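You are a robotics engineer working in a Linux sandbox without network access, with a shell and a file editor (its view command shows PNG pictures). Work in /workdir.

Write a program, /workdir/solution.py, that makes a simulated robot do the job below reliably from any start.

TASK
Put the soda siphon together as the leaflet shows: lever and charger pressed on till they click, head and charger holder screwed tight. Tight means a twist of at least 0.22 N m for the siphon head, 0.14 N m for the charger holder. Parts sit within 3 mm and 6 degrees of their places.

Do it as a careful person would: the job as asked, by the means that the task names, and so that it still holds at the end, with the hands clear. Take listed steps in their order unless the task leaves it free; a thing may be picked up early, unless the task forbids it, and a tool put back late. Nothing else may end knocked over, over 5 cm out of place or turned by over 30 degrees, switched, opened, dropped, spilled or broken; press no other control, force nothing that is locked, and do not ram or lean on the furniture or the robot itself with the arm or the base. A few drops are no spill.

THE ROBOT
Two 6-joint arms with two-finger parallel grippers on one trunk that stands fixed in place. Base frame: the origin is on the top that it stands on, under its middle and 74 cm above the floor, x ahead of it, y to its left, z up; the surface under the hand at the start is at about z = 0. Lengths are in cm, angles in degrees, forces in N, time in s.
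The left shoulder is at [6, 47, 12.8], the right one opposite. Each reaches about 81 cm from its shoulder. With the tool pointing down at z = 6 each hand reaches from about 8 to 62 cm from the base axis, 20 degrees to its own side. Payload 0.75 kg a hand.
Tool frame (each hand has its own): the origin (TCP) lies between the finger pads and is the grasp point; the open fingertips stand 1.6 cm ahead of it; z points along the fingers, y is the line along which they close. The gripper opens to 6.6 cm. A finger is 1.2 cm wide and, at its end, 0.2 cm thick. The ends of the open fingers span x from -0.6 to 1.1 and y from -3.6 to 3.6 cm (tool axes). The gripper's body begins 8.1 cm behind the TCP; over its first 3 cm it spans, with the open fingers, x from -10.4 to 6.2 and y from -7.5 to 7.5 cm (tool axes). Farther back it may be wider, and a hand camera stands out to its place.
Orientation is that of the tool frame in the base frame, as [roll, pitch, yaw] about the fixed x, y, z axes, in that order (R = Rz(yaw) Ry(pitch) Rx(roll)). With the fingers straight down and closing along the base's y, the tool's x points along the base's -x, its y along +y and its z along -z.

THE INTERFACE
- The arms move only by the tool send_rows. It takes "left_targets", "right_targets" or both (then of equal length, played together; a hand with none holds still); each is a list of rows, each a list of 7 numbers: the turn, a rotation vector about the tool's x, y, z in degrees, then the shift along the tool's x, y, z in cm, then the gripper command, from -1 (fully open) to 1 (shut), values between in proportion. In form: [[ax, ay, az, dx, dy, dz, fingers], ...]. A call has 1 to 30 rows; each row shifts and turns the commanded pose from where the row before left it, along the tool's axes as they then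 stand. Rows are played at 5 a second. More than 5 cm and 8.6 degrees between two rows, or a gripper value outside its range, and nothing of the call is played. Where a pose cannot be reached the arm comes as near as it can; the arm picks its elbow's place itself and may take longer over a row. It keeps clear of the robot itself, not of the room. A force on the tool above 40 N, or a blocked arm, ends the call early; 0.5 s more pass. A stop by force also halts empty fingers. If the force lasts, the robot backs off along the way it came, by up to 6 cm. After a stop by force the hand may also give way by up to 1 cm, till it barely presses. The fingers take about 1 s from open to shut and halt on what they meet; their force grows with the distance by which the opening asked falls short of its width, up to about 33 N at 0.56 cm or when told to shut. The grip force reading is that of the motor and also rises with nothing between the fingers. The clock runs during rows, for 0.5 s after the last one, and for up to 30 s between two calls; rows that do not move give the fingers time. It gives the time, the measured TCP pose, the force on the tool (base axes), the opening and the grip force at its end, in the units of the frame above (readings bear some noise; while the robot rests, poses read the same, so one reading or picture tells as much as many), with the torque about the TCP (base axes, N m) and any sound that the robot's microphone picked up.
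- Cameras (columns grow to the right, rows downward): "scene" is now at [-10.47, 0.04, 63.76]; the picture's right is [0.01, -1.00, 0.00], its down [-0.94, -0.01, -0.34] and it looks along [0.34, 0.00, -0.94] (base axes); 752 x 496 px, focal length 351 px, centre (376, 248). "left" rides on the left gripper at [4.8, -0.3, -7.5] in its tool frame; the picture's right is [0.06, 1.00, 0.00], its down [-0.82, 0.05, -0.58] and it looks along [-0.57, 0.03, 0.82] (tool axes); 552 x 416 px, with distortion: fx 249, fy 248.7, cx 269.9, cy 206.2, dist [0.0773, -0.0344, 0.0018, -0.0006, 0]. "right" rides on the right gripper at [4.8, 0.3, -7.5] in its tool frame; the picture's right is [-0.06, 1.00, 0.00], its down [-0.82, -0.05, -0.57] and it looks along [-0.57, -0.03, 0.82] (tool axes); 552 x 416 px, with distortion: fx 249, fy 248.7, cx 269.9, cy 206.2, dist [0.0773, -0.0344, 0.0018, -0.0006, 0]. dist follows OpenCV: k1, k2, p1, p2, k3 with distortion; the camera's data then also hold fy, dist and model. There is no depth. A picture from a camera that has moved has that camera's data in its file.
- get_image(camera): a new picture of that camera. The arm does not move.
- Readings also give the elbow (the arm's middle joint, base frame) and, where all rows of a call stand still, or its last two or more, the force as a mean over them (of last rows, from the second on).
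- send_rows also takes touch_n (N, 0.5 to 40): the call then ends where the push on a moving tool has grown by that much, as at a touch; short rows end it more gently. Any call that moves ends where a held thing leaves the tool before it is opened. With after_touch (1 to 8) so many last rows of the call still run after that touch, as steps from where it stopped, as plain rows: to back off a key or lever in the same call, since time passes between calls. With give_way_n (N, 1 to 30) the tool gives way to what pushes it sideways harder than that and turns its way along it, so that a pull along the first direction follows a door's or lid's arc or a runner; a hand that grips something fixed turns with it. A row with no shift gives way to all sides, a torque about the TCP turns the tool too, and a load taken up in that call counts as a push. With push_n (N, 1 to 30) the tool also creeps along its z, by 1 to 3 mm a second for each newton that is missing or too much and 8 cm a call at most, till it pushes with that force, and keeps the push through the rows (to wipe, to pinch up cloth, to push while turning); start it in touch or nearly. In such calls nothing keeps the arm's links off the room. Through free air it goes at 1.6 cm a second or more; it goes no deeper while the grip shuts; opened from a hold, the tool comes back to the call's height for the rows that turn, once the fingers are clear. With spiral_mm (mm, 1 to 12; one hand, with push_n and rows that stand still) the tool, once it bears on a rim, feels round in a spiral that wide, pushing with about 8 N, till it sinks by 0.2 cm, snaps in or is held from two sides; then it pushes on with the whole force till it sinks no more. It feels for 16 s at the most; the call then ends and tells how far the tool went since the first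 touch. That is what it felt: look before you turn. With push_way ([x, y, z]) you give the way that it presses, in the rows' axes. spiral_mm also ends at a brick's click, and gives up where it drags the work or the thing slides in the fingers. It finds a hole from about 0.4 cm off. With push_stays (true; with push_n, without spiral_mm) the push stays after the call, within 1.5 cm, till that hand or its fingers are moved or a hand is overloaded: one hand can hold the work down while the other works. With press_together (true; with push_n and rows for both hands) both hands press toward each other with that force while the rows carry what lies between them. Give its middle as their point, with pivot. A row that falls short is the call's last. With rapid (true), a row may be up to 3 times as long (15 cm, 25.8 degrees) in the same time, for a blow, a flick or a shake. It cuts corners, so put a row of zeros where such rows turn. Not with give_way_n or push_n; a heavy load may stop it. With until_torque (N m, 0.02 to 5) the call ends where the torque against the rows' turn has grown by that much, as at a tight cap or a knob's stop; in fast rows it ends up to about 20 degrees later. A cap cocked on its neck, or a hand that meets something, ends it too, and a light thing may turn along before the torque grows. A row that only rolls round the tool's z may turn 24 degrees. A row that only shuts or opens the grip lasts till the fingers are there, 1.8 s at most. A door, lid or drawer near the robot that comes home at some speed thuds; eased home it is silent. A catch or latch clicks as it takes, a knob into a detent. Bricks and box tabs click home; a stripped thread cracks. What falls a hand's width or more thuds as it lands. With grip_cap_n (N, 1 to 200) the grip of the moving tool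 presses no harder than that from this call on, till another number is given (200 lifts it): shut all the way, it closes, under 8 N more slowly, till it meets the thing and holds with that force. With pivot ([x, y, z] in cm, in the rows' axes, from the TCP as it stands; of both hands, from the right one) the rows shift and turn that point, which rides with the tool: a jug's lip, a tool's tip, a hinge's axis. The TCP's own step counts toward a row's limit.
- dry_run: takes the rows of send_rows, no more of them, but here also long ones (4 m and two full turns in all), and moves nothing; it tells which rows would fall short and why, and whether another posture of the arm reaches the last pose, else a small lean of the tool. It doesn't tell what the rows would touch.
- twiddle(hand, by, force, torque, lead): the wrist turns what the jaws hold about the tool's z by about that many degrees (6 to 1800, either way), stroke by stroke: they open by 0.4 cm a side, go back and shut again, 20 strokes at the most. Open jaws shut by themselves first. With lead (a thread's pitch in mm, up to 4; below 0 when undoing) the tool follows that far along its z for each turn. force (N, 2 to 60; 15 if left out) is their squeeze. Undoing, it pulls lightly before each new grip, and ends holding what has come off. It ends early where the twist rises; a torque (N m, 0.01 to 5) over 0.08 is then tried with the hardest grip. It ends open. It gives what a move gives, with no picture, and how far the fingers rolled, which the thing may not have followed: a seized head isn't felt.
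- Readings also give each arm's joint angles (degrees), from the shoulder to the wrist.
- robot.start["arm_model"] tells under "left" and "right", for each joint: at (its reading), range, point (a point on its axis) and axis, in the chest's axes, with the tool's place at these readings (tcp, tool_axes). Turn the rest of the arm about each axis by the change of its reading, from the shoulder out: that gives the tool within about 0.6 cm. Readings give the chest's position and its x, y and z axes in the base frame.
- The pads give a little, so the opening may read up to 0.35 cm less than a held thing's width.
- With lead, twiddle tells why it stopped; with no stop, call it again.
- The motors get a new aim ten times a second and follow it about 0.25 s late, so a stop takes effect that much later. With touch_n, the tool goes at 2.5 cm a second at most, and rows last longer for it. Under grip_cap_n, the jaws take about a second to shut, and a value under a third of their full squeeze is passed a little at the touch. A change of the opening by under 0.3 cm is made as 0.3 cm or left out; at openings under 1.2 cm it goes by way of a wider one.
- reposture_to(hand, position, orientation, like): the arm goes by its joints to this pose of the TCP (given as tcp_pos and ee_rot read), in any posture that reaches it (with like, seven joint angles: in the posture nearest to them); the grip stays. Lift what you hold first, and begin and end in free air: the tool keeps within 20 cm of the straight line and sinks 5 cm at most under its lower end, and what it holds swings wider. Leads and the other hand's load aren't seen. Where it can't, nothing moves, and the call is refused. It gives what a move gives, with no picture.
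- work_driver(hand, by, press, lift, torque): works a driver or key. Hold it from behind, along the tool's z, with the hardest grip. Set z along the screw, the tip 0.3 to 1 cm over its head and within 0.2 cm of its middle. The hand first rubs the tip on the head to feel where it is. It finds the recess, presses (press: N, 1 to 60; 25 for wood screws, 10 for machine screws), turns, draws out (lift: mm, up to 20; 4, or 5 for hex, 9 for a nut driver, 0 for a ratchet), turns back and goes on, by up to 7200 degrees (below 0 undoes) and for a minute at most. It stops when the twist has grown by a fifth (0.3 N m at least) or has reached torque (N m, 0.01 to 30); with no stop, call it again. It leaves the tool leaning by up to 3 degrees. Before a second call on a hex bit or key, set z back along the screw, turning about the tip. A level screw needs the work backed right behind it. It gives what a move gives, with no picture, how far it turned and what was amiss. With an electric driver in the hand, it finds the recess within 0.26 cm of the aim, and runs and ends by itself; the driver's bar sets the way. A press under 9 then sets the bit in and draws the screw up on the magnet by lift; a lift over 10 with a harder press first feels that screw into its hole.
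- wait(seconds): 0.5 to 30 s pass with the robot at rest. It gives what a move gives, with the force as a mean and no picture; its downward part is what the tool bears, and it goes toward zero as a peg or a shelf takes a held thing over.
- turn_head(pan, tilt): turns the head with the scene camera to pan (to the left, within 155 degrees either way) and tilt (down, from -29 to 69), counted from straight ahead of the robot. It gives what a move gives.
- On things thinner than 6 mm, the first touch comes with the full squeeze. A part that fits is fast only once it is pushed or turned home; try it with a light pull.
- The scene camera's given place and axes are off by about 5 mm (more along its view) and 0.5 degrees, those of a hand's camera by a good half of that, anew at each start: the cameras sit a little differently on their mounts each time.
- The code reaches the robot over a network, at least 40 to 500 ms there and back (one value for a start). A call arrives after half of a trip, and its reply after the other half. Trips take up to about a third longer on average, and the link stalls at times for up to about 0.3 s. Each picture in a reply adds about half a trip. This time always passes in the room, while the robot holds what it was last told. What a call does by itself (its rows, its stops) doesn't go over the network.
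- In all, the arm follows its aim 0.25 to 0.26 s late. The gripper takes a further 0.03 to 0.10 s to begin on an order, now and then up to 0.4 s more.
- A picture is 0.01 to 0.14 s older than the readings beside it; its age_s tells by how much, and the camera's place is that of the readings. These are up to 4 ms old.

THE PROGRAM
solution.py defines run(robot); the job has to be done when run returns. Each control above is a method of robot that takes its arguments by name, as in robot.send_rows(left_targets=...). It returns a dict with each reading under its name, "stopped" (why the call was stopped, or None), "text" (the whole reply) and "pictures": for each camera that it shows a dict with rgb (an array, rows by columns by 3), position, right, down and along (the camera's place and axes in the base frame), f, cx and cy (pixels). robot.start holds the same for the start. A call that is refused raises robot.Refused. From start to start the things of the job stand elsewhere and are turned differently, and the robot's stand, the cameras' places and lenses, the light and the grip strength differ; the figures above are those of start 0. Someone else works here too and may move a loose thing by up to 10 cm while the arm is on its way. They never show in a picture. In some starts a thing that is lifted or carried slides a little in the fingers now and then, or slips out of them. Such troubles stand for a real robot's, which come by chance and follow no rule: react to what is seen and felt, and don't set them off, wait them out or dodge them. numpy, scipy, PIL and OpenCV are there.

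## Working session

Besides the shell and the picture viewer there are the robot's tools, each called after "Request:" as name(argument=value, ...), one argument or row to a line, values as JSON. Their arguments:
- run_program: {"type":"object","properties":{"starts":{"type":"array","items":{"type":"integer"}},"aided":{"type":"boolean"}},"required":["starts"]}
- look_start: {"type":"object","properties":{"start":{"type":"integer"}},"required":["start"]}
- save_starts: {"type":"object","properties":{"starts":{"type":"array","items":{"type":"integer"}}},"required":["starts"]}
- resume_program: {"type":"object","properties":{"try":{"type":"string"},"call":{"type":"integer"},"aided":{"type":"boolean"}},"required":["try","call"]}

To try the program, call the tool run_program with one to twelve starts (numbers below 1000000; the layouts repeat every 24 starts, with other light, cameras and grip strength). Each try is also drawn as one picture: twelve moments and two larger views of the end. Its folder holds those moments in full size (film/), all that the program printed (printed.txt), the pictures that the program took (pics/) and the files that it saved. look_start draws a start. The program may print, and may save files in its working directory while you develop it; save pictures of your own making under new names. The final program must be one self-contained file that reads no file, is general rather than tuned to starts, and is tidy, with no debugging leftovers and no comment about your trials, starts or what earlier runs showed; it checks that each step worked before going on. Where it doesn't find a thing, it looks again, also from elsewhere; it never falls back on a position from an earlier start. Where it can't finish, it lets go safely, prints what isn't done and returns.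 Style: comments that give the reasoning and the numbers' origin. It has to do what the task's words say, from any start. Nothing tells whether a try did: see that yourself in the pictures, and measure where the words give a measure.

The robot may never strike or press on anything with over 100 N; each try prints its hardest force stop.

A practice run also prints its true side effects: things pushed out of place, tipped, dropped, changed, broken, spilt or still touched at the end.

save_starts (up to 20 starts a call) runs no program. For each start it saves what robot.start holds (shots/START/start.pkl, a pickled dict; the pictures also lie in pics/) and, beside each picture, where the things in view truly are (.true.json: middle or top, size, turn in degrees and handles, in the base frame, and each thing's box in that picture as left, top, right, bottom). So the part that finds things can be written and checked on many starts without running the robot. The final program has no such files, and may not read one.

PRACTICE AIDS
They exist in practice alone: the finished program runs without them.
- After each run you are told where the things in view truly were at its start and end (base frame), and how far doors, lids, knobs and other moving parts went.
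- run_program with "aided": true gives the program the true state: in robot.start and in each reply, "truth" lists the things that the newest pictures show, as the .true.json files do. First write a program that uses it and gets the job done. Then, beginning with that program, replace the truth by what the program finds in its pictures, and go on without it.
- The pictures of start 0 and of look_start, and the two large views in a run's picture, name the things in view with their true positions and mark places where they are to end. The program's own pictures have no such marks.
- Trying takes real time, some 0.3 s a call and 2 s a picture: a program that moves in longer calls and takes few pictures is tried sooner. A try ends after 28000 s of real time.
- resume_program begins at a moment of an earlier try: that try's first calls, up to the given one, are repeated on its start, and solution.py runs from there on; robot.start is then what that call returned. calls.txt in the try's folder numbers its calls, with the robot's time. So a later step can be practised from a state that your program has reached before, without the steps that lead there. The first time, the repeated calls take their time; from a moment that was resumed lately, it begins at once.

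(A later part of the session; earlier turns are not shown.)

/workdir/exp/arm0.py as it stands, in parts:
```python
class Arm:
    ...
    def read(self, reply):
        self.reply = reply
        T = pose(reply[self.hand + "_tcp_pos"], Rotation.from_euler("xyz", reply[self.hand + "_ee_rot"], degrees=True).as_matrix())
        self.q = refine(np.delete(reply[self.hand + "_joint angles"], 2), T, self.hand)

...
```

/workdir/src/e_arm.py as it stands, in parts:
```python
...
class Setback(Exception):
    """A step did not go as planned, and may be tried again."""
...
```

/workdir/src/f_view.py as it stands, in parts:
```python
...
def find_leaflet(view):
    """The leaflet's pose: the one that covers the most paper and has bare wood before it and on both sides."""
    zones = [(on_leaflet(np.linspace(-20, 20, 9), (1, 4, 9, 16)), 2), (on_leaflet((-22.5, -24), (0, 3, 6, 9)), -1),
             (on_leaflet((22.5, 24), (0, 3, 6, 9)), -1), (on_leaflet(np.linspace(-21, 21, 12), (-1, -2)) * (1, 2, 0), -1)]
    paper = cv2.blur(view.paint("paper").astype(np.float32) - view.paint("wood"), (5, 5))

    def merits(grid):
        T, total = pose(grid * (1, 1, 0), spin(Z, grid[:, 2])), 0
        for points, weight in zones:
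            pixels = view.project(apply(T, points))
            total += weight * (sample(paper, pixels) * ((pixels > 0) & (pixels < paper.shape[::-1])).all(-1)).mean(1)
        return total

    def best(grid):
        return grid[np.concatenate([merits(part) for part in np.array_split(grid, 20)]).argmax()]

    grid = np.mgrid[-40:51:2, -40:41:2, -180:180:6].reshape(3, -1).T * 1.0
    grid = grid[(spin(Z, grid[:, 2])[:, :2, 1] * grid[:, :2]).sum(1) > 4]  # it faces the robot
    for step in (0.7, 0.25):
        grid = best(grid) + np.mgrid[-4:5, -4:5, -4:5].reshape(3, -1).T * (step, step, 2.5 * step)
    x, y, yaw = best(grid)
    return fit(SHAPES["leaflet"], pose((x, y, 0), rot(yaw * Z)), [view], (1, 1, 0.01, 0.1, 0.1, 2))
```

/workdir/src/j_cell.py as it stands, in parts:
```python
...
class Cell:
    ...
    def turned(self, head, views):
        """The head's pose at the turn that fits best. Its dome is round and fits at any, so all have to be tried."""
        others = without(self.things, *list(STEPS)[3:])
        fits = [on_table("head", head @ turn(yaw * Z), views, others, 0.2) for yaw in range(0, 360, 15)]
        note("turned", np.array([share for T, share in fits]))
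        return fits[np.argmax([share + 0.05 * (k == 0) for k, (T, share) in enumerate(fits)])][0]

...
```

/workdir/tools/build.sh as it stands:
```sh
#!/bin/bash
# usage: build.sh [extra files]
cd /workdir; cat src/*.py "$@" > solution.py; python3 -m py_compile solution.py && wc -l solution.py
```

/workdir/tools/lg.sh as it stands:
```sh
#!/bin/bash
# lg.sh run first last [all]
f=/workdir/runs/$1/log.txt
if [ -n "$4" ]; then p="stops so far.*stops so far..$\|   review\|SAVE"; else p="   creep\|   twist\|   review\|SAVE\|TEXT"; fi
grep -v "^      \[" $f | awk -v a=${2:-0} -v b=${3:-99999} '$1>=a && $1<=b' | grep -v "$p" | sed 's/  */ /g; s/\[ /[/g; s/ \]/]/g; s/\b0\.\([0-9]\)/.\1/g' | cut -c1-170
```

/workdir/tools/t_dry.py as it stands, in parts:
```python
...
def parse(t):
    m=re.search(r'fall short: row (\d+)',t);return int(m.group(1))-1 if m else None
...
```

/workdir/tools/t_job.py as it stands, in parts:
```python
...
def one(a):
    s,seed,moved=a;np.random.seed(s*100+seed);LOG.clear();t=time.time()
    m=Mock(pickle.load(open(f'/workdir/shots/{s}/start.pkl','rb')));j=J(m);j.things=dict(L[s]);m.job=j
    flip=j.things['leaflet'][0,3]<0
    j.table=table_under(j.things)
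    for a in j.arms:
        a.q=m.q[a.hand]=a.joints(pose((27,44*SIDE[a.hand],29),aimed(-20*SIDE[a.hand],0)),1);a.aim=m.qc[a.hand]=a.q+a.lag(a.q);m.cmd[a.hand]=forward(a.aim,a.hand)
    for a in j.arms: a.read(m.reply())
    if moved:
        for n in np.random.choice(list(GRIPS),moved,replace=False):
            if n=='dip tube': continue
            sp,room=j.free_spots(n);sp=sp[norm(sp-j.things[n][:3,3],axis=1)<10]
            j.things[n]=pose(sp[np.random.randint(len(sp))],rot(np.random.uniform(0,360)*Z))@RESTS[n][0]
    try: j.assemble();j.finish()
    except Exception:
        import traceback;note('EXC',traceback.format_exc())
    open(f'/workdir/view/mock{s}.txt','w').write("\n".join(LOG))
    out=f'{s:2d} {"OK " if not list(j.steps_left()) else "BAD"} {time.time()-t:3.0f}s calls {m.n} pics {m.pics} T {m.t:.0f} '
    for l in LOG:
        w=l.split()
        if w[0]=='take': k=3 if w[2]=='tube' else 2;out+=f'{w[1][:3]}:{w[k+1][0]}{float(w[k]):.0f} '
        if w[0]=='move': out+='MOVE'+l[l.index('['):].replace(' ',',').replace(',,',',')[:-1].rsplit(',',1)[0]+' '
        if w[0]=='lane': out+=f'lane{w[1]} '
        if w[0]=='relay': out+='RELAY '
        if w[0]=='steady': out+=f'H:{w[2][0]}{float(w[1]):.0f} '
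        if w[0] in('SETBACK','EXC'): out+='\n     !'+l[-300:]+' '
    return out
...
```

```bash
cd /workdir; cat src/g_find.py src/h_calib.py
```

```text
# ---------------------------------------------------------------- finding parts

def ring(radius, z, x=0.0):
    return [(x + a, b, z) for a, b in hoop(radius, 4)]


def rod(a, b, count=4):
    return list(np.linspace(a, b, count))


# Points of each part that show the same paint from whichever side it is seen.
MARKS = {
    "bottle": {"teal": ring(1.5, 3) + ring(1.5, 7) + ring(2, 12)},
    "block": {"birch": [(x, y, 3) for x in (-8.5, -3, 3, 8.5) for y in (-2.6, 2.6)]},
    "dip tube": {"grey": ring(0.8, 13.9), "pale": rod((0, 0, 5), (0, 0, 11))},
    "head": {"black": [(0, -3, 3.45), (0, -4.2, 3.3), (0, -5, 2.1)], "gold": ring(0.75, 4.6, SOCKET), "white": ring(1, 4.5)},
    "holder": {"black": ring(0.8, 0.8) + ring(0.8, 3.5) + ring(0.8, 6.2)},
    "charger": {"gold": rod((0, 0, 0.4), (0, 0, 1.5), 2) + ring(0.5, 3) + ring(0.5, 5.8)},
    "lever": {"black": ring(0.5, 0.8) + rod((0.4, 1.5, 1.35), (0.4, 4.8, 0.4), 3) + rod((-0.4, 1.5, 1.35), (-0.4, 4.8, 0.4), 3)},
    "neck tube": {"white": ring(1.1, 4.8), "pale": ring(0.6, 0.8) + ring(0.6, 2.5)},
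    "gasket": {"red": ring(1, 0.6)},
}
ROUND = ("bottle", "flank", "neck tube", "dip tube", "gasket", "charger", "holder")


def resting(name, tilt=0, side=0):
    """The part's pose on the table, its middle over the origin, when it is tipped by tilt toward this side of its own."""
    R = rot(tilt * Y) @ rot(-side * Z)
    return pose(-(R @ SHAPES[name].centre) * (1, 1, 0) - (SHAPES[name].quads @ R[2]).min() * Z, R)


# How each part may lie: first as it is laid out, then as it may end up after a fall. The latter are the stable faces of
# its convex hull.
RESTS = {name: [resting(name)] for name in MARKS}
RESTS["dip tube"] = [pose(0.6 * Z), resting("dip tube", 85.8)]
RESTS["neck tube"] += [resting("neck tube", 85.3), resting("neck tube", 180)]
RESTS["head"] += [resting("head", *way) for way in ((53, -30), (97, 77), (97, -162), (137, -151), (139, 83), (155, -68))]
RESTS["charger"] = [resting("charger", 90)]
RESTS["holder"] = [resting("holder", 90), resting("holder"), resting("holder", 180)]


def as_it_lies(name, T):
    return resting(name, angle_between(T[2, :3], Z), heading(-T[2, :3]))


def fallen(name, T):
    return bool(abs(T[2, 2] - RESTS[name][0][2, 2]) > 0.1)


def pivots(name, T):
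    """Whether the part is round and stands on an end, so that its turn on the table is all one."""
    return name in ROUND and abs(T[2, 2]) > 0.9


GRID = np.mgrid[-30:46:0.6, -54:54:0.6, 0:1].transpose(1, 2, 3, 0)[:, :, 0]


def agreement(views, paint, height):
    """A map of the table: the mean amount of this paint at this height, over the views that see the spot."""
    points, total, count = GRID.reshape(-1, 3) + height * Z, 0, 0.3
    for view in views:
        if round(height) not in view.maps:
            view.maps[round(height)] = view.sees(points)
        seen = view.maps[round(height)]
        total, count = total + seen * view.amount(paint, view.project(points)), count + seen
    return (total / count).reshape(GRID.shape[:2])


def search(name, rest, views, things):
    """Likely poses of the part on the table: where the views agree on its paint, then where on all its marks."""
    marks = [(paint, apply(rest, np.array(points, float)), 1 / len(MARKS[name])) for paint, points in MARKS[name].items()]
    paint, anchor = marks[0][0], marks[0][1].mean(0)
    around = np.c_[hoop(1.3, 12).clip(-1, 1) * (np.ptp(apply(rest, HULL[name]), axis=0)[:2] / 2 + 1), [anchor[2]] * 12]
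    marks.append((paint, around, -1))
    grid = GRID + anchor[2] * Z
    taken = distance(STAND + [s for thing in things.items() if thing[0] not in (name, "block") for s in placed(*thing)], grid)
    votes, size = agreement(views, paint, anchor[2]), 3 if name in ("block", "bottle") else 1
    votes = cv2.GaussianBlur(votes, (0, 0), size) - cv2.GaussianBlur(votes, (0, 0), 4 * size)
    votes *= ramp(cv2.GaussianBlur(agreement(views, "wood", 0), (0, 0), 9), 0.15, 0.4) * (taken > 0.9)
    peaks = np.argwhere((votes == cv2.dilate(votes, np.ones((7, 7)))) & (votes > 0.05))
    turns = np.arange(0, 360, 360 if pivots(name, rest) else 10)
    shifts = np.mgrid[-1:1:13j, -1:1:13j, 0:1].reshape(3, -1).T * np.clip(np.ptp(marks[0][1][:, :2]) / 2, 1.2, 4)
    found = []
    for peak in peaks[np.argsort(-votes[tuple(peaks.T)])][:10]:
        spot = grid[tuple(peak)]
        T = pose((spot + shifts)[:, None], spin(Z, turns * 1.0)) @ pose(-anchor)
        near = [view for view in views if view.sees(spot[None])[0]]
        merit = sum(weight * view.amount(paint, view.project(apply(T, points))).mean(-1)
                    for view in near for paint, points, weight in marks) / (len(near) + 0.3)
        if near:
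            # The marks hardly tell a part's two ends apart, so the best of the opposite turns is tried too.
            first = merit.max(0).argmax()
            for k in {first, np.where(abs(wrap(turns - turns[first])) > 120, merit.max(0), -1).argmax()}:
                found.append((merit[:, k].max(), T[merit[:, k].argmax(), k] @ rest))
    return [T for merit, T in sorted(found, key=lambda pair: -pair[0])[:5] if merit > 0.2]


def nearest(name, T, views):
    """The six closest of the views that show the part at this pose."""
    points = apply(T, HULL[name])
    return sorted((view for view in views if view.sees(points).mean() > 0.15),
                  key=lambda view: norm(view.eye - points.mean(0)))[:6]


def on_table(name, T, views, things, shift=0.5):
    """Fit a part that rests on the table or on the bottle. Its lean is then known, but for a head that has fallen over."""
    yaw, lean = 0.01 if pivots(name, T) else 6, 3 if name == "head" and fallen(name, T) else 0.01
    others = [thing for thing in things.items() if thing[0] != name]
    return fit(SHAPES[name], T, nearest(name, T, views), (shift, shift, 0.1, lean, lean, yaw), others,
               pose(apply(T, SHAPES[name].centre)))


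def end_for_end(T, views, things):
    """The holder's pose turned end for end, its share, and how strongly the views speak for it (above 0: more than for
    T). The closed end is rounded and ribbed; the ribs run on past the middle, so the stripes there are that end's."""
    (T, share), (other, rival) = (on_table("holder", P, views, things, 0.2) for P in (T, T @ pose(7 * Z, rot(180 * X))))
    around, z = np.meshgrid(np.radians(np.arange(0, 360, 7.5)), np.r_[1.7:2.4:6j, 3.2:3.8:6j, 4.6:5.3:6j])
    normals = np.stack([np.cos(around), np.sin(around), 0 * z], -1)
    points, unlike = apply(T, 1.33 * normals + z[..., None] * Z), np.full(2, 1e-9)
    for view in views:
        facing = (normals @ T[:3, :3].T * unit(view.eye - points)).sum(-1) > 0.6
        seen = (facing & view.sees(points.reshape(-1, 3)).reshape(z.shape)).all(0)
        grey = np.log(sample(view.rgb, view.project(points)).mean(-1) + 10).reshape(3, 6, -1).mean(1)
        stripes = np.roll(grey, 1, 1) - np.roll(grey, -1, 1)
        unlike += (abs(stripes[::2] - stripes[1]) * seen).sum(1) / norm(view.eye - T[:3, 3]) ** 2
    return other, rival, 10 * (rival - share) + np.log(unlike[1] / unlike[0])   # each term is about 1 in a clear case


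def find(name, views, things):
    """The part's best pose in these views, and its share. Unless it is seen to lie as it was laid out, all rests are tried."""
    best, fixed = (None, 0.0), STAND + placed("leaflet", things["leaflet"])
    for k, rest in enumerate(RESTS[name]):
        for T in search(name, rest, views, things):
            T, share = on_table(name, T, views, things)
            if share > best[1] and distance(fixed if k else STAND, apply(T, HULL[name])).min() > -0.5:
                best = T, share
        if k == 0 and best[1] > 0.45:
            break
    if name == "holder" and best[1]:
        T, share, odds = end_for_end(best[0], views, things)
        best = (T, share) if odds > 0 else best
    return best


# ---------------------------------------------------------------- calibration

def features(view):
    """Corner-like spots of the picture, away from the fingers: their rays and their (root) SIFT descriptions."""
    grey = cv2.cvtColor(view.rgb, cv2.COLOR_RGB2GRAY)
    spots, looks = cv2.SIFT_create(2000, contrastThreshold=0.012, enable_precise_upscale=True).detectAndCompute(grey, None)
    rays = view.bearings(np.array([spot.pt for spot in spots]))
    keep = np.ones(len(rays), bool)
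    if view.arm:
        local = inv(view.tool) @ view.camera
        keep = ~view.fingers.hides(local[:3, 3], apply(local, 40 * rays))
    return rays[keep], np.sqrt(looks / (looks.sum(1, keepdims=True) + 1e-6))[keep]


def fingertip(side):
    """The last 2.5 cm of an open finger, as measured by its outline in the hand cameras' pictures."""
    rings = [np.c_[oblong(wide, thick) + (0.36, side * (OPEN + thick) / 2), [z] * 4]
             for wide, thick, z in ((1.88, 1.5, -0.88), (0.98, 0.18, 1.62), (0, 0, 1.62))]
    return np.array(rings), "black"


def true_mount(views):
    """Where the camera of these views sits on its hand. The fingers stay put in its pictures while all else changes,
    so the median picture shows them against a plain ground."""
    view = copy.copy(views[0])
    view.rgb, view.maps, view.arm = np.median([view.rgb for view in views], 0).astype(np.uint8), {}, None
    T, share = fit(Shape(fingertip(1), fingertip(-1), grain=0.1), view.tool, [view], (0.3, 0.3, 0.3, 0.01, 0.01, 0.3),
                   frame=view.tool @ TIPS)
    note("mount", share, gap(TIPS, inv(view.tool) @ T @ TIPS))
    return inv(T if share > 0.5 else view.tool) @ view.camera


class Calibration:
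    """Finds the errors of both arms and of the head's camera from the pictures alone. The two rays to one spot in
    two pictures must meet, and the parts must stand on the table. x holds the errors, then the parts' steps."""

    def __init__(self, arms, views):
        self.arms, self.views, self.outlines = arms, views, []
        found, pairs = [features(view) for view in views], []
        for i, (rays, looks) in enumerate(found):
            for j, (rays2, looks2) in enumerate(found[:i]):
                if norm(views[i].eye - views[j].eye) > 4:
                    alike = looks @ looks2.T
                    k, best = np.arange(len(alike)), alike.argmax(1)
                    mutual, first = alike.argmax(0)[best] == k, alike[k, best]
                    alike[k, best] = 0
                    good = mutual & (1 - first < 0.6 * (1 - alike.max(1)))
                    pairs.append((np.full(good.sum(), i), np.full(good.sum(), j), rays[good], rays2[best[good]]))
        self.pairs = list(map(np.concatenate, zip(*pairs)))
        self.stiffness = np.r_[SPREAD, SPREAD, [0.6] * 6, [2, 2, 9] * len(MARKS)] ** -2.0
        self.x = 0 * self.stiffness
        self.solve((30, 20, 10, 5, 3, 2, 1, 0.7, 0.5, 0.5, 0.5))

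    def place(self, x):
        """Put the cameras where x has them."""
        self.arms[0].errors, self.arms[1].errors, self.head = x[:24], x[24:48], x[48:54]
        for arm in self.arms:
            own = [view for view in self.views if view.arm is arm]
            for view, camera in zip(own, arm.camera(np.array([view.q for view in own]))):
                view.camera = camera
        for view in self.views:
            view.camera = view.camera if view.arm else nudge(view.given, self.head)

    def misses(self, x):
        """In pixels: of the pairs of rays, then of the parts' edges."""
        self.place(x)
        cameras, (i, j, a, b) = np.array([view.camera for view in self.views]), self.pairs
        u, w = np.einsum("nij,nj->ni", cameras[i, :3, :3], a), np.einsum("nij,nj->ni", cameras[j, :3, :3], b)
        base = cameras[i, :3, 3] - cameras[j, :3, 3]
        across = np.cross(base, u)
        out = [250 * (across * w).sum(1) / np.hypot(norm(across, axis=1), norm(np.cross(base, w), axis=1))]
        for view, k, points, pivot, pixels, normals in self.outlines:
            dx, dy, yaw = x[54:].reshape(-1, 3)[k]
            moved = points + (dx, dy, 0) + np.radians(yaw) * np.cross(Z, points - pivot)
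            out.append(((view.project(moved) - pixels) * normals).sum(1))
        return np.concatenate(out)

    def solve(self, widths):
        for pixels in widths:  # false matches drop out as this shrinks
            miss = self.misses(self.x)
            J = np.array([(self.misses(self.x + 1e-4 * d) - miss) / 1e-4 for d in np.eye(len(self.x))]).T
            weight = 0.3 / (pixels * (1 + (miss / pixels / 1.5) ** 2)) ** 2
            self.x = self.x - np.linalg.solve(J.T @ (J * weight[:, None]) + np.diag(self.stiffness),
                                              J.T @ (weight * miss) + self.stiffness * self.x)
        self.place(self.x)
        for view in self.views:
            if view.arm:
                view.locate()

    def ground(self, things):
        """Add the outlines of these parts; each is first slid to where it fits best in its own picture."""
        self.outlines, self.x[54:] = [], 0
        shifts = np.mgrid[-8:9, -8:9].reshape(2, -1).T
        for k, name in enumerate(MARKS):
            for view in self.views if name in things else ():
                points, pixels, normals, length, paints = view.outline(
                    SHAPES[name], things[name], [thing for thing in things.items() if thing[0] != name])
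                if length.sum() > 40:
                    pixels = pixels + shifts[(length @ view.contrast(pixels[:, None] + shifts, normals, paints)).argmax()]
                    off, sure = view.edges(pixels, normals, paints, 1.5)
                    keep = np.nonzero(sure > 0.6)[0]
                    if len(keep) > 0.45 * len(sure):
                        keep = keep[::len(keep) // 16 + 1]
                        drop = RESTS[name][0][2, 3] - things[name][2, 3]
                        self.outlines.append((view, k, points[keep] + drop * Z, things[name][:3, 3],
                                              (pixels + off[:, None] * normals)[keep], normals[keep]))
        self.solve((6, 3, 1.5, 0.8, 0.5, 0.5))
```

```bash
cd /workdir; export OMP_NUM_THREADS=1 OPENBLAS_NUM_THREADS=1; python3 - <<'EOF'
p='src/a_geo.py'; s=open(p).read()
doc='''"""Put a soda siphon together with two soft arms.

The leaflet's order is: neck tube, dip tube and gasket into the bottle, head screwed on, lever pressed on, charger
pressed into its socket, holder screwed over it. The fits leave about a millimetre of play, while the arms' readings are
off by several. So the program
  1. looks the table over, and calibrates arms and cameras from those pictures;
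  2. finds each part by fitting its outline to the pictures, again just before it is taken, and once more in the fingers;
  3. measures part and seat in the same pictures, lowers the part by feel, and looks whether it sits;
  4. holds the bottle with one hand while the other screws until the twist is reached or presses until it hears the snap.
A step that fails raises a Setback. The hands then get clear, whatever has moved is looked for, and the step is tried again.
"""
'''
open(p,'w').write(doc+s)
EOF
sed -i 's/self.things\["leaflet"\], share = find_leaflet(\(.*\))$/self.things["leaflet"] = find_leaflet(\1)/' src/j_cell.py
sed -i 's/(1, 1, 0.01, 0.1, 0.1, 2))$/(1, 1, 0.01, 0.1, 0.1, 2))[0]/' src/f_view.py; grep -n "find_leaflet\|0.1, 0.1, 2))" src/*.py tools/mock.py tools/t_job.py
cat > tools/strip.py <<'EOF'
"""src/*.py without the development statements -> the path given"""
import ast,glob,sys,re
text=''.join(open(f).read() for f in sorted(glob.glob('/workdir/src/*.py')))
drop=set()
for node in ast.walk(ast.parse(text)):
    if isinstance(node,ast.Expr) and isinstance(node.value,ast.Call) and getattr(node.value.func,'id','') in('note','show','save'):
        drop|=set(range(node.lineno,node.end_lineno+1))
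out=''.join(l for k,l in enumerate(text.splitlines(True),1) if k not in drop)
out=re.sub(r'\n{4,}','\n\n\n',out)
tree=ast.parse(out)
open(sys.argv[1],'w').write(out)
names={n.id for n in ast.walk(tree) if isinstance(n,ast.Name) and isinstance(n.ctx,ast.Load)}|{n.attr for n in ast.walk(tree) if isinstance(n,ast.Attribute) and isinstance(n.ctx,ast.Load)}
print('lines',out.count('\n'),'longest',max(map(len,out.splitlines())),'over 130:',sum(len(l)>130 for l in out.splitlines()),'leftovers',names&{'note','show','save','traceback','pickle','open'})
print('never used:',[n.name for n in ast.walk(tree) if isinstance(n,(ast.FunctionDef,ast.ClassDef)) and n.name not in names and n.name not in('run','__init__')],
      [t.id for n in tree.body if isinstance(n,ast.Assign) for x in n.targets for t in ast.walk(x) if isinstance(t,ast.Name) and t.id not in names])
for f in ast.walk(tree):
    if isinstance(f,ast.FunctionDef):
        load={n.id for n in ast.walk(f) if isinstance(n,ast.Name) and isinstance(n.ctx,ast.Load)}
        un={n.id for n in ast.walk(f) if isinstance(n,ast.Name) and isinstance(n.ctx,ast.Store)}-load-{'_'}
        un|={a.arg for a in f.args.args}-load-{'self'}
        if un: print('  unused in',f.name,un)
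EOF
python3 tools/strip.py /tmp/final.py
```

```text
src/f_view.py:205:def find_leaflet(view):
src/f_view.py:226:    return fit(SHAPES["leaflet"], pose((x, y, 0), rot(yaw * Z)), [view], (1, 1, 0.01, 0.1, 0.1, 2))[0]
src/j_cell.py:84:        self.things["leaflet"] = find_leaflet(scene)
src/j_cell.py:100:        self.things["leaflet"] = find_leaflet(views[-1])
lines 2277 longest 129 over 130: 0 leftovers set()
never used: [] []
  unused in turned {'T'}
```

```bash
cd /workdir; sed -i 's/for k, (T, share) in enumerate(fits)/for k, (_, share) in enumerate(fits)/' src/j_cell.py; tools/build.sh exp/dev.py; cp -r src bak/src_058; df -h /workdir | tail -1
```

```text
2410 solution.py
/dev/vda        252G  4.4G   77G   6% /
```

Request:
run_program(
  starts=[208,209,210,211,212,213,214,215,216,217,218,219],
)

```text
start 208: the program ran to its end; ended at 1373 s after 667 calls; force stops 0; side effects: none; picture: runs/058_start208/film.png
truly, at the start (base frame, cm): soda siphon bottle middle [9.4, -15.3, 7.7], turned -77.0 degrees; neck tube middle [8.5, 26.3, 2.4], turned 29.0 degrees; dip tube middle [25.2, 22.6, 8.2], turned -91.0 degrees; gasket middle [15.3, 29.6, 0.4], turned 69.0 degrees; siphon head middle [8.5, -27.1, 2.8], turned -74.0 degrees; siphon lever middle [12.8, 9.2, 0.9], turned -89.0 degrees; soda charger middle [17.2, 19.8, 0.9], turned -172.0 degrees; charger holder middle [12.5, -1.8, 1.4], turned 67.0 degrees; leaflet middle [43.1, 6.3, 13.3], turned -89.0 degrees; drying block middle [25.2, 22.6, 1.5], turned -91.0 degrees; leaflet middle [65.1, 6.0, 13.3], turned 90.0 degrees
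truly, at the end (base frame, cm): soda siphon bottle middle [27.8, 7.4, 7.7], turned -95.0 degrees; siphon head middle [27.9, 5.1, 17.0], turned -31.0 degrees; siphon lever middle [28.9, 9.3, 19.7], turned -31.0 degrees; charger holder middle [30.7, 5.6, 21.5], turned -76.0 degrees; leaflet middle [43.1, 6.3, 13.3], turned -89.0 degrees; drying block middle [25.2, 22.6, 1.5], turned -91.0 degrees; leaflet middle [65.1, 6.0, 13.3], turned 90.0 degrees
The siphon is put together.

start 209: the program ran to its end; ended at 1403 s after 629 calls; force stops 0; side effects: none; picture: runs/058_start209/film.png
truly, at the start (base frame, cm): soda siphon bottle middle [19.8, -25.0, 7.7], turned 11.0 degrees; neck tube middle [24.1, 20.6, 2.4], turned 47.0 degrees; dip tube middle [14.2, 16.7, 8.2], turned -101.0 degrees; gasket middle [9.9, -10.2, 0.4], turned -170.0 degrees; siphon head middle [22.0, -5.1, 2.8], turned -59.0 degrees; siphon lever middle [-1.3, -14.2, 0.9], turned -31.0 degrees; soda charger middle [24.6, -15.5, 0.9], turned 100.0 degrees; charger holder middle [8.1, -19.4, 1.4], turned -121.0 degrees; leaflet middle [40.8, 1.5, 13.3], turned -91.0 degrees
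truly, at the end (base frame, cm): soda siphon bottle middle [19.4, -25.2, 7.7], turned 6.0 degrees; siphon head middle [18.2, -23.2, 17.0], turned 178.0 degrees; siphon lever middle [19.4, -27.4, 19.7], turned 178.0 degrees; charger holder middle [16.0, -25.1, 21.5], turned 179.0 degrees; drying block middle [14.2, 16.7, 1.5], turned -101.0 degrees
The siphon is put together.

start 210: the program ran to its end; ended at 1620 s after 713 calls; force stops 1, the hardest at 46 N; side effects: stormlamp leaflet was pushed out of place; picture: runs/058_start210/film.png
truly, at the start (base frame, cm): soda siphon bottle middle [14.8, 28.3, 7.7], turned -180.0 degrees; neck tube middle [12.2, 1.2, 2.4], turned -33.0 degrees; dip tube middle [0.7, 17.8, 8.2], turned -63.0 degrees; gasket middle [-5.0, -11.8, 0.4], turned -75.0 degrees; siphon head middle [1.0, -23.5, 2.8], turned 51.0 degrees; soda charger middle [9.9, -9.7, 0.9], turned 138.0 degrees; charger holder middle [-15.7, -16.7, 1.4], turned 158.0 degrees
truly, at the end (base frame, cm): soda siphon bottle middle [13.6, 18.4, 7.7], turned 164.0 degrees; siphon head middle [15.0, 16.6, 17.0], turned 5.0 degrees; siphon lever middle [13.4, 20.7, 19.7], turned 4.0 degrees; charger holder middle [17.0, 18.7, 21.5], turned -131.0 degrees; leaflet middle [26.2, -10.7, 13.3], turned -92.0 degrees
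Setback: the right arm was stopped: stopped in row 22 (right hand): the force on the tool passed its limit at 46 N (the readings are from after the stop); the commanded pose is now the measured one
The siphon is put together.

start 211: the program ran to its end; ended at 1822 s after 754 calls; force stops 0; side effects: none; picture: runs/058_start211/film.png
truly, at the start (base frame, cm): soda siphon bottle middle [27.9, 30.8, 7.7], turned 21.0 degrees; neck tube middle [11.0, 0.0, 2.4], turned -161.0 degrees; dip tube middle [10.7, 26.4, 8.2], turned -91.0 degrees; gasket middle [-14.1, 19.9, 0.4], turned -38.0 degrees; siphon head middle [2.8, -29.0, 2.8], turned -82.0 degrees; siphon lever middle [6.8, -11.5, 0.9], turned -154.0 degrees; soda charger middle [9.7, 13.3, 0.9], turned -170.0 degrees; charger holder middle [-5.2, -10.4, 1.4], turned 122.0 degrees; drying block middle [10.7, 26.4, 1.5], turned -91.0 degrees; leaflet middle [31.2, -3.3, 13.3], turned -85.0 degrees
truly, at the end (base frame, cm): soda siphon bottle middle [14.3, -9.8, 7.7], turned -1.0 degrees; siphon head middle [12.7, -8.1, 17.0], turned -169.0 degrees; siphon lever middle [14.7, -12.0, 19.7], turned -169.0 degrees; soda charger middle [11.0, -10.4, 21.1], turned 150.0 degrees; charger holder middle [11.0, -10.4, 21.5], turned -176.0 degrees; drying block middle [10.7, 26.4, 1.5], turned -91.0 degrees
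Setback: the neck tube is not where it was
Setback: the neck tube is not where it was
The siphon is put together.

start 212: the program ran to its end; ended at 1334 s after 643 calls; force stops 0; side effects: none; picture: runs/058_start212/film.png
truly, at the start (base frame, cm): soda siphon bottle middle [6.3, -17.6, 7.7], turned 145.0 degrees; neck tube middle [-2.2, 16.7, 2.4], turned 37.0 degrees; dip tube middle [14.0, 17.0, 8.2], turned -78.0 degrees; gasket middle [-5.9, 22.8, 0.4], turned 66.0 degrees; siphon head middle [20.8, -3.8, 2.8], turned 139.0 degrees; siphon lever middle [-9.0, -9.0, 0.9], turned -171.0 degrees; soda charger middle [11.4, -3.0, 0.9], turned 130.0 degrees; charger holder middle [18.9, -25.6, 1.4], turned -95.0 degrees; leaflet middle [38.5, -8.1, 13.3], turned -89.0 degrees; leaflet middle [60.1, -9.0, 13.3], turned 90.0 degrees; drying block middle [14.0, 17.0, 1.5], turned -78.0 degrees
truly, at the end (base frame, cm): soda siphon bottle middle [6.5, -18.4, 7.7], turned 146.0 degrees; siphon head middle [8.7, -19.0, 17.0], turned 42.0 degrees; siphon lever middle [5.0, -16.7, 19.7], turned 42.0 degrees; charger holder middle [9.1, -16.1, 21.5], turned -57.0 degrees; drying block middle [14.0, 17.0, 1.5], turned -78.0 degrees; leaflet middle [38.5, -8.1, 13.3], turned -89.0 degrees
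The siphon is put together.

start 213: the program ran to its end; ended at 1650 s after 736 calls; force stops 0; side effects: none; picture: runs/058_start213/film.png
truly, at the start (base frame, cm): soda siphon bottle middle [15.2, -6.6, 7.7], turned -155.0 degrees; neck tube middle [11.4, 18.2, 2.4], turned 126.0 degrees; dip tube middle [24.9, 22.5, 8.2], turned -82.0 degrees; gasket middle [-0.7, 33.9, 0.4], turned 48.0 degrees; siphon head middle [4.3, -23.7, 2.8], turned -143.0 degrees; siphon lever middle [25.6, -7.5, 0.9], turned -160.0 degrees; soda charger middle [10.4, 33.9, 0.9], turned -20.0 degrees; charger holder middle [10.5, 9.7, 1.4], turned 17.0 degrees; leaflet middle [42.5, 5.9, 13.3], turned -92.0 degrees; drying block middle [24.9, 22.5, 1.5], turned -82.0 degrees; leaflet middle [65.1, 6.0, 13.3], turned 90.0 degrees
truly, at the end (base frame, cm): soda siphon bottle middle [19.3, 9.2, 7.7], turned -124.0 degrees; siphon head middle [21.3, 8.2, 17.0], turned 30.0 degrees; siphon lever middle [18.2, 11.1, 19.7], turned 30.0 degrees; charger holder middle [22.2, 10.9, 21.5], turned 46.0 degrees; drying block middle [24.9, 22.5, 1.5], turned -82.0 degrees
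Setback: the gasket is not where it was
Setback: the fingers missed the gasket
The siphon is put together.

start 214: the program ran to its end; ended at 1582 s after 638 calls; force stops 0; side effects: none; picture: runs/058_start214/film.png
truly, at the start (base frame, cm): soda siphon bottle middle [24.9, -10.7, 7.7], turned -111.0 degrees; neck tube middle [-0.5, 15.2, 2.4], turned 94.0 degrees; dip tube middle [16.5, 28.6, 8.2], turned -94.0 degrees; gasket middle [20.3, 44.5, 0.4], turned -95.0 degrees; siphon head middle [15.4, -27.7, 2.8], turned -174.0 degrees; siphon lever middle [10.3, 6.8, 0.9], turned -170.0 degrees; soda charger middle [16.7, 12.2, 0.9], turned 159.0 degrees; charger holder middle [14.7, -2.1, 1.4], turned -130.0 degrees; leaflet middle [41.3, 2.5, 13.3], turned -88.0 degrees; leaflet middle [65.1, 6.0, 13.3], turned 90.0 degrees; drying block middle [16.5, 28.6, 1.5], turned -94.0 degrees
truly, at the end (base frame, cm): soda siphon bottle middle [25.6, 14.8, 7.7], turned -124.0 degrees; siphon head middle [27.1, 13.1, 17.0], turned 6.0 degrees; siphon lever middle [25.4, 17.1, 19.7], turned 6.0 degrees; charger holder middle [29.0, 15.2, 21.5], turned -166.0 degrees; drying block middle [16.5, 28.6, 1.5], turned -94.0 degrees
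The siphon is put together.

start 215: the program ran to its end; ended at 1535 s after 738 calls; force stops 0; side effects: none; picture: runs/058_start215/film.png
truly, at the start (base frame, cm): soda siphon bottle middle [10.8, -30.3, 7.7], turned 10.0 degrees; neck tube middle [25.0, 26.8, 2.4], turned 49.0 degrees; dip tube middle [7.5, 16.5, 8.2], turned -108.0 degrees; gasket middle [21.3, 10.6, 0.4], turned -123.0 degrees; siphon head middle [20.2, -2.9, 2.8], turned 57.0 degrees; siphon lever middle [27.0, -27.8, 0.9], turned -160.0 degrees; soda charger middle [18.0, -20.1, 0.9], turned 111.0 degrees; charger holder middle [9.4, -7.6, 1.4], turned 140.0 degrees; leaflet middle [42.9, -4.0, 13.3], turned -88.0 degrees
truly, at the end (base frame, cm): soda siphon bottle middle [10.7, -30.7, 7.7], turned 11.0 degrees; siphon head middle [9.9, -32.8, 17.0], turned -52.0 degrees; siphon lever middle [12.4, -29.3, 19.7], turned -52.0 degrees; charger holder middle [12.7, -33.3, 21.5], turned -162.0 degrees; drying block middle [7.5, 16.5, 1.5], turned -108.0 degrees
Setback: the bottle is not where it was
Setback: the lever is not where it was
Setback: the holder is not where it was
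Setback: the holder is not where it was
The siphon is put together.

start 216: the program ran to its end; ended at 1716 s after 689 calls; force stops 0; side effects: none; picture: runs/058_start216/film.png
truly, at the start (base frame, cm): soda siphon bottle middle [13.5, -25.1, 7.7], turned -128.0 degrees; neck tube middle [-3.1, 17.4, 2.4], turned 15.0 degrees; dip tube middle [13.0, 26.0, 8.2], turned -90.0 degrees; gasket middle [11.2, 7.7, 0.4], turned 19.0 degrees; siphon head middle [10.7, -7.2, 2.8], turned 72.0 degrees; siphon lever middle [-9.0, -7.1, 0.9], turned 155.0 degrees; soda charger middle [21.5, 22.4, 0.9], turned -135.0 degrees; charger holder middle [20.2, 6.7, 1.4], turned -153.0 degrees; leaflet middle [38.7, -4.8, 13.3], turned -88.0 degrees; leaflet middle [60.1, 1.0, 13.3], turned 90.0 degrees; drying block middle [13.0, 26.0, 1.5], turned -90.0 degrees
truly, at the end (base frame, cm): soda siphon bottle middle [21.4, -10.3, 7.7], turned -137.0 degrees; siphon head middle [21.3, -12.6, 17.0], turned -36.0 degrees; siphon lever middle [22.8, -8.5, 19.7], turned -36.0 degrees; charger holder middle [24.2, -12.3, 21.5], turned 144.0 degrees; drying block middle [13.0, 26.0, 1.5], turned -90.0 degrees
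Setback: the charger is not where it was
The siphon is put together.

start 217: the program ran to its end; ended at 1448 s after 688 calls; force stops 0; side effects: none; picture: runs/058_start217/film.png
truly, at the start (base frame, cm): soda siphon bottle middle [20.0, 7.6, 7.7], turned 100.0 degrees; neck tube middle [0.9, 10.4, 2.4], turned 170.0 degrees; dip tube middle [20.8, 33.2, 8.2], turned -115.0 degrees; gasket middle [2.4, 24.6, 0.4], turned -137.0 degrees; siphon head middle [17.6, -8.5, 2.8], turned 12.0 degrees; siphon lever middle [12.0, -24.3, 0.9], turned -79.0 degrees; soda charger middle [22.1, 20.0, 0.9], turned -176.0 degrees; charger holder middle [3.8, -13.0, 1.4], turned -66.0 degrees; drying block middle [20.8, 33.2, 1.5], turned -115.0 degrees
truly, at the end (base frame, cm): soda siphon bottle middle [20.2, 8.1, 7.7], turned 96.0 degrees; siphon head middle [18.3, 6.8, 17.0], turned -89.0 degrees; siphon lever middle [22.5, 8.1, 19.7], turned -89.0 degrees; charger holder middle [20.3, 4.7, 21.5], turned 8.0 degrees; drying block middle [20.8, 33.2, 1.5], turned -115.0 degrees
Setback: the neck tube is not where it was
The siphon is put together.

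start 218: the program ran to its end; ended at 1428 s after 676 calls; force stops 0; side effects: none; picture: runs/058_start218/film.png
truly, at the start (base frame, cm): soda siphon bottle middle [14.2, 0.7, 7.7], turned 154.0 degrees; neck tube middle [1.2, 12.9, 2.4], turned 155.0 degrees; dip tube middle [9.7, 25.9, 8.2], turned -79.0 degrees; gasket middle [-1.5, 30.6, 0.4], turned 103.0 degrees; siphon head middle [22.6, 11.6, 2.8], turned 158.0 degrees; siphon lever middle [24.2, -11.6, 0.9], turned -140.0 degrees; soda charger middle [26.6, 37.7, 0.9], turned -140.0 degrees; charger holder middle [-0.3, -29.5, 1.4], turned -170.0 degrees; drying block middle [9.7, 25.9, 1.5], turned -79.0 degrees; leaflet middle [43.5, 3.4, 13.3], turned -89.0 degrees
truly, at the end (base frame, cm): soda siphon bottle middle [12.8, 11.3, 7.7], turned 152.0 degrees; siphon head middle [12.8, 13.6, 17.1], turned 146.0 degrees; siphon lever middle [11.5, 9.5, 19.8], turned 146.0 degrees; charger holder middle [10.0, 13.2, 21.6], turned -43.0 degrees; drying block middle [9.7, 25.9, 1.5], turned -79.0 degrees
Setback: the head is not where it was
The siphon is put together.

start 219: the program ran to its end; ended at 1590 s after 702 calls; force stops 0; side effects: none; picture: runs/058_start219/film.png
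truly, at the start (base frame, cm): soda siphon bottle middle [32.3, 24.8, 7.7], turned -67.0 degrees; neck tube middle [0.7, 23.1, 2.4], turned -118.0 degrees; dip tube middle [18.6, 24.6, 8.2], turned -108.0 degrees; gasket middle [3.1, -7.2, 0.4], turned -175.0 degrees; siphon head middle [24.2, -15.8, 2.8], turned -14.0 degrees; siphon lever middle [17.5, -28.5, 0.9], turned 33.0 degrees; soda charger middle [12.5, 7.4, 0.9], turned 38.0 degrees; charger holder middle [19.3, -5.6, 1.4], turned 156.0 degrees; drying block middle [18.6, 24.6, 1.5], turned -108.0 degrees
truly, at the end (base frame, cm): soda siphon bottle middle [3.7, -14.7, 7.7], turned -144.0 degrees; siphon head middle [2.0, -13.2, 17.0], turned -164.0 degrees; siphon lever middle [4.3, -16.9, 19.7], turned -164.0 degrees; charger holder middle [0.5, -15.7, 21.5], turned -150.0 degrees; drying block middle [18.6, 24.6, 1.5], turned -108.0 degrees
Setback: the head does not go in
The siphon is put together.
```

```bash
cd /workdir; n=$(grep -m1 SETBACK runs/058_start210/log.txt | awk '{print $1}'); echo $n; tools/lg.sh 058_start210 0 55 | grep -v sighted; tools/lg.sh 058_start210 $((n-30)) $((n+12)); grep -n "STEP\|relay\|move bottle" runs/058_start210/log.txt | cut -c1-100
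```

```text
441
 28 mount .93 [-.34 .21 .33 0. 0. -.3]
 53 mount .90 [.07 -.14 -.24 0. -0. -.08]
 54 find bottle .67 [14.37 28.54 .05] [-0. -0. 1.]
 54 find block .90 [.35 17.94 -.02] [-0. 0. 1.]
 54 find dip tube .73 [.36 17.91 .54] [-0. -0. 1.]
 54 find head .83 [-1.36 -23.12 .05] [0. -0. 1.]
 54 find holder .66 [-19.03 -15.35 1.38] [.93 -.37 -0.]
 54 find charger .70 [7.32 -7.39 1.03] [.75 -.66 -0.]
 54 find lever .81 [-10.4 2.93 -.03] [0. -0. 1.]
 54 find neck tube .87 [11.99 1.42 .14] [0. 0. 1.]
 54 find gasket .86 [-5.12 -11.69 0.] [-0. 0. 1.]
 55 STEP place neck tube 117.30
 55 outlook 
 55 move bottle 39.82 [13.2 18. 0.]
 55 take bottle .71 left [67.43 -29.32 123.72 -.11 84.49 -112.56] [-0. 0. -1.] (0, 0, 10.2)
417 lowered lever [0. 0.] .10 [-.03 .04] [.14 .13 .02]
418 in hand lever .79 .86 .82 [0. 0. -.03 0. -.02 .02] [-.14 .02 .35 .12 3.63 -.11]
422 seated lever .88 [.01 -.05 -.27 -1.88 -.44 .08]
424 STEP press lever 953.80
424 reach down lever left .33 .00 [76.68 -10.34 95.38 -.12 93.91 -5.19]
426 sighted head .74 [.02 -.02 -.07 -0. 0. .67]
430 short .28 [13.38 17.8 22.29] [13.37 18.16 14.14]
431 push 6 10.46 [.0, 4.9, 9.0] [13.42 17.85 22.18] ['snap']
437 STEP place charger 978.10
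441 SETBACK the right arm was stopped: stopped in row 22 (right hand): the force on the tool passed its limit at 46 N (the readings are from after the stop); the commande
446 STEP place charger 1004.70
446 relay charger 8.23 [4.8 -21.25 .9]
446 take charger 1.49 right [82.94 8.88 110.51 -1.13 59.67 124.27] [-1. -0. -.05] (0, 0, 3.5)
448 sighted charger .78 [.01 .06 .05 -0. -0. .55]
450 sighted charger .84 [-.02 .03 .11 -0. -0. -.31]
450 sighted charger .81 [-.01 0. .04 -0. -0. .12]
30: 55 STEP place neck tube 117.30
47: 55 move bottle 39.82 [13.2 18.   0. ]
116:135 STEP place dip tube 316.90
153:174 STEP place gasket 383.80
202:230 STEP place head 488.90
255:273 STEP screw head 589.00
332:379 STEP place lever 866.10
368:424 STEP press lever 953.80
381:437 STEP place charger 978.10
393:446 STEP place charger 1004.70
394:446 relay charger 8.23 [  4.8  -21.25   0.9 ]
448:478 STEP place charger 1066.90
528:529 STEP press charger 1176.80
560:547 STEP place holder 1210.30
640:597 STEP screw holder 1322.40
```

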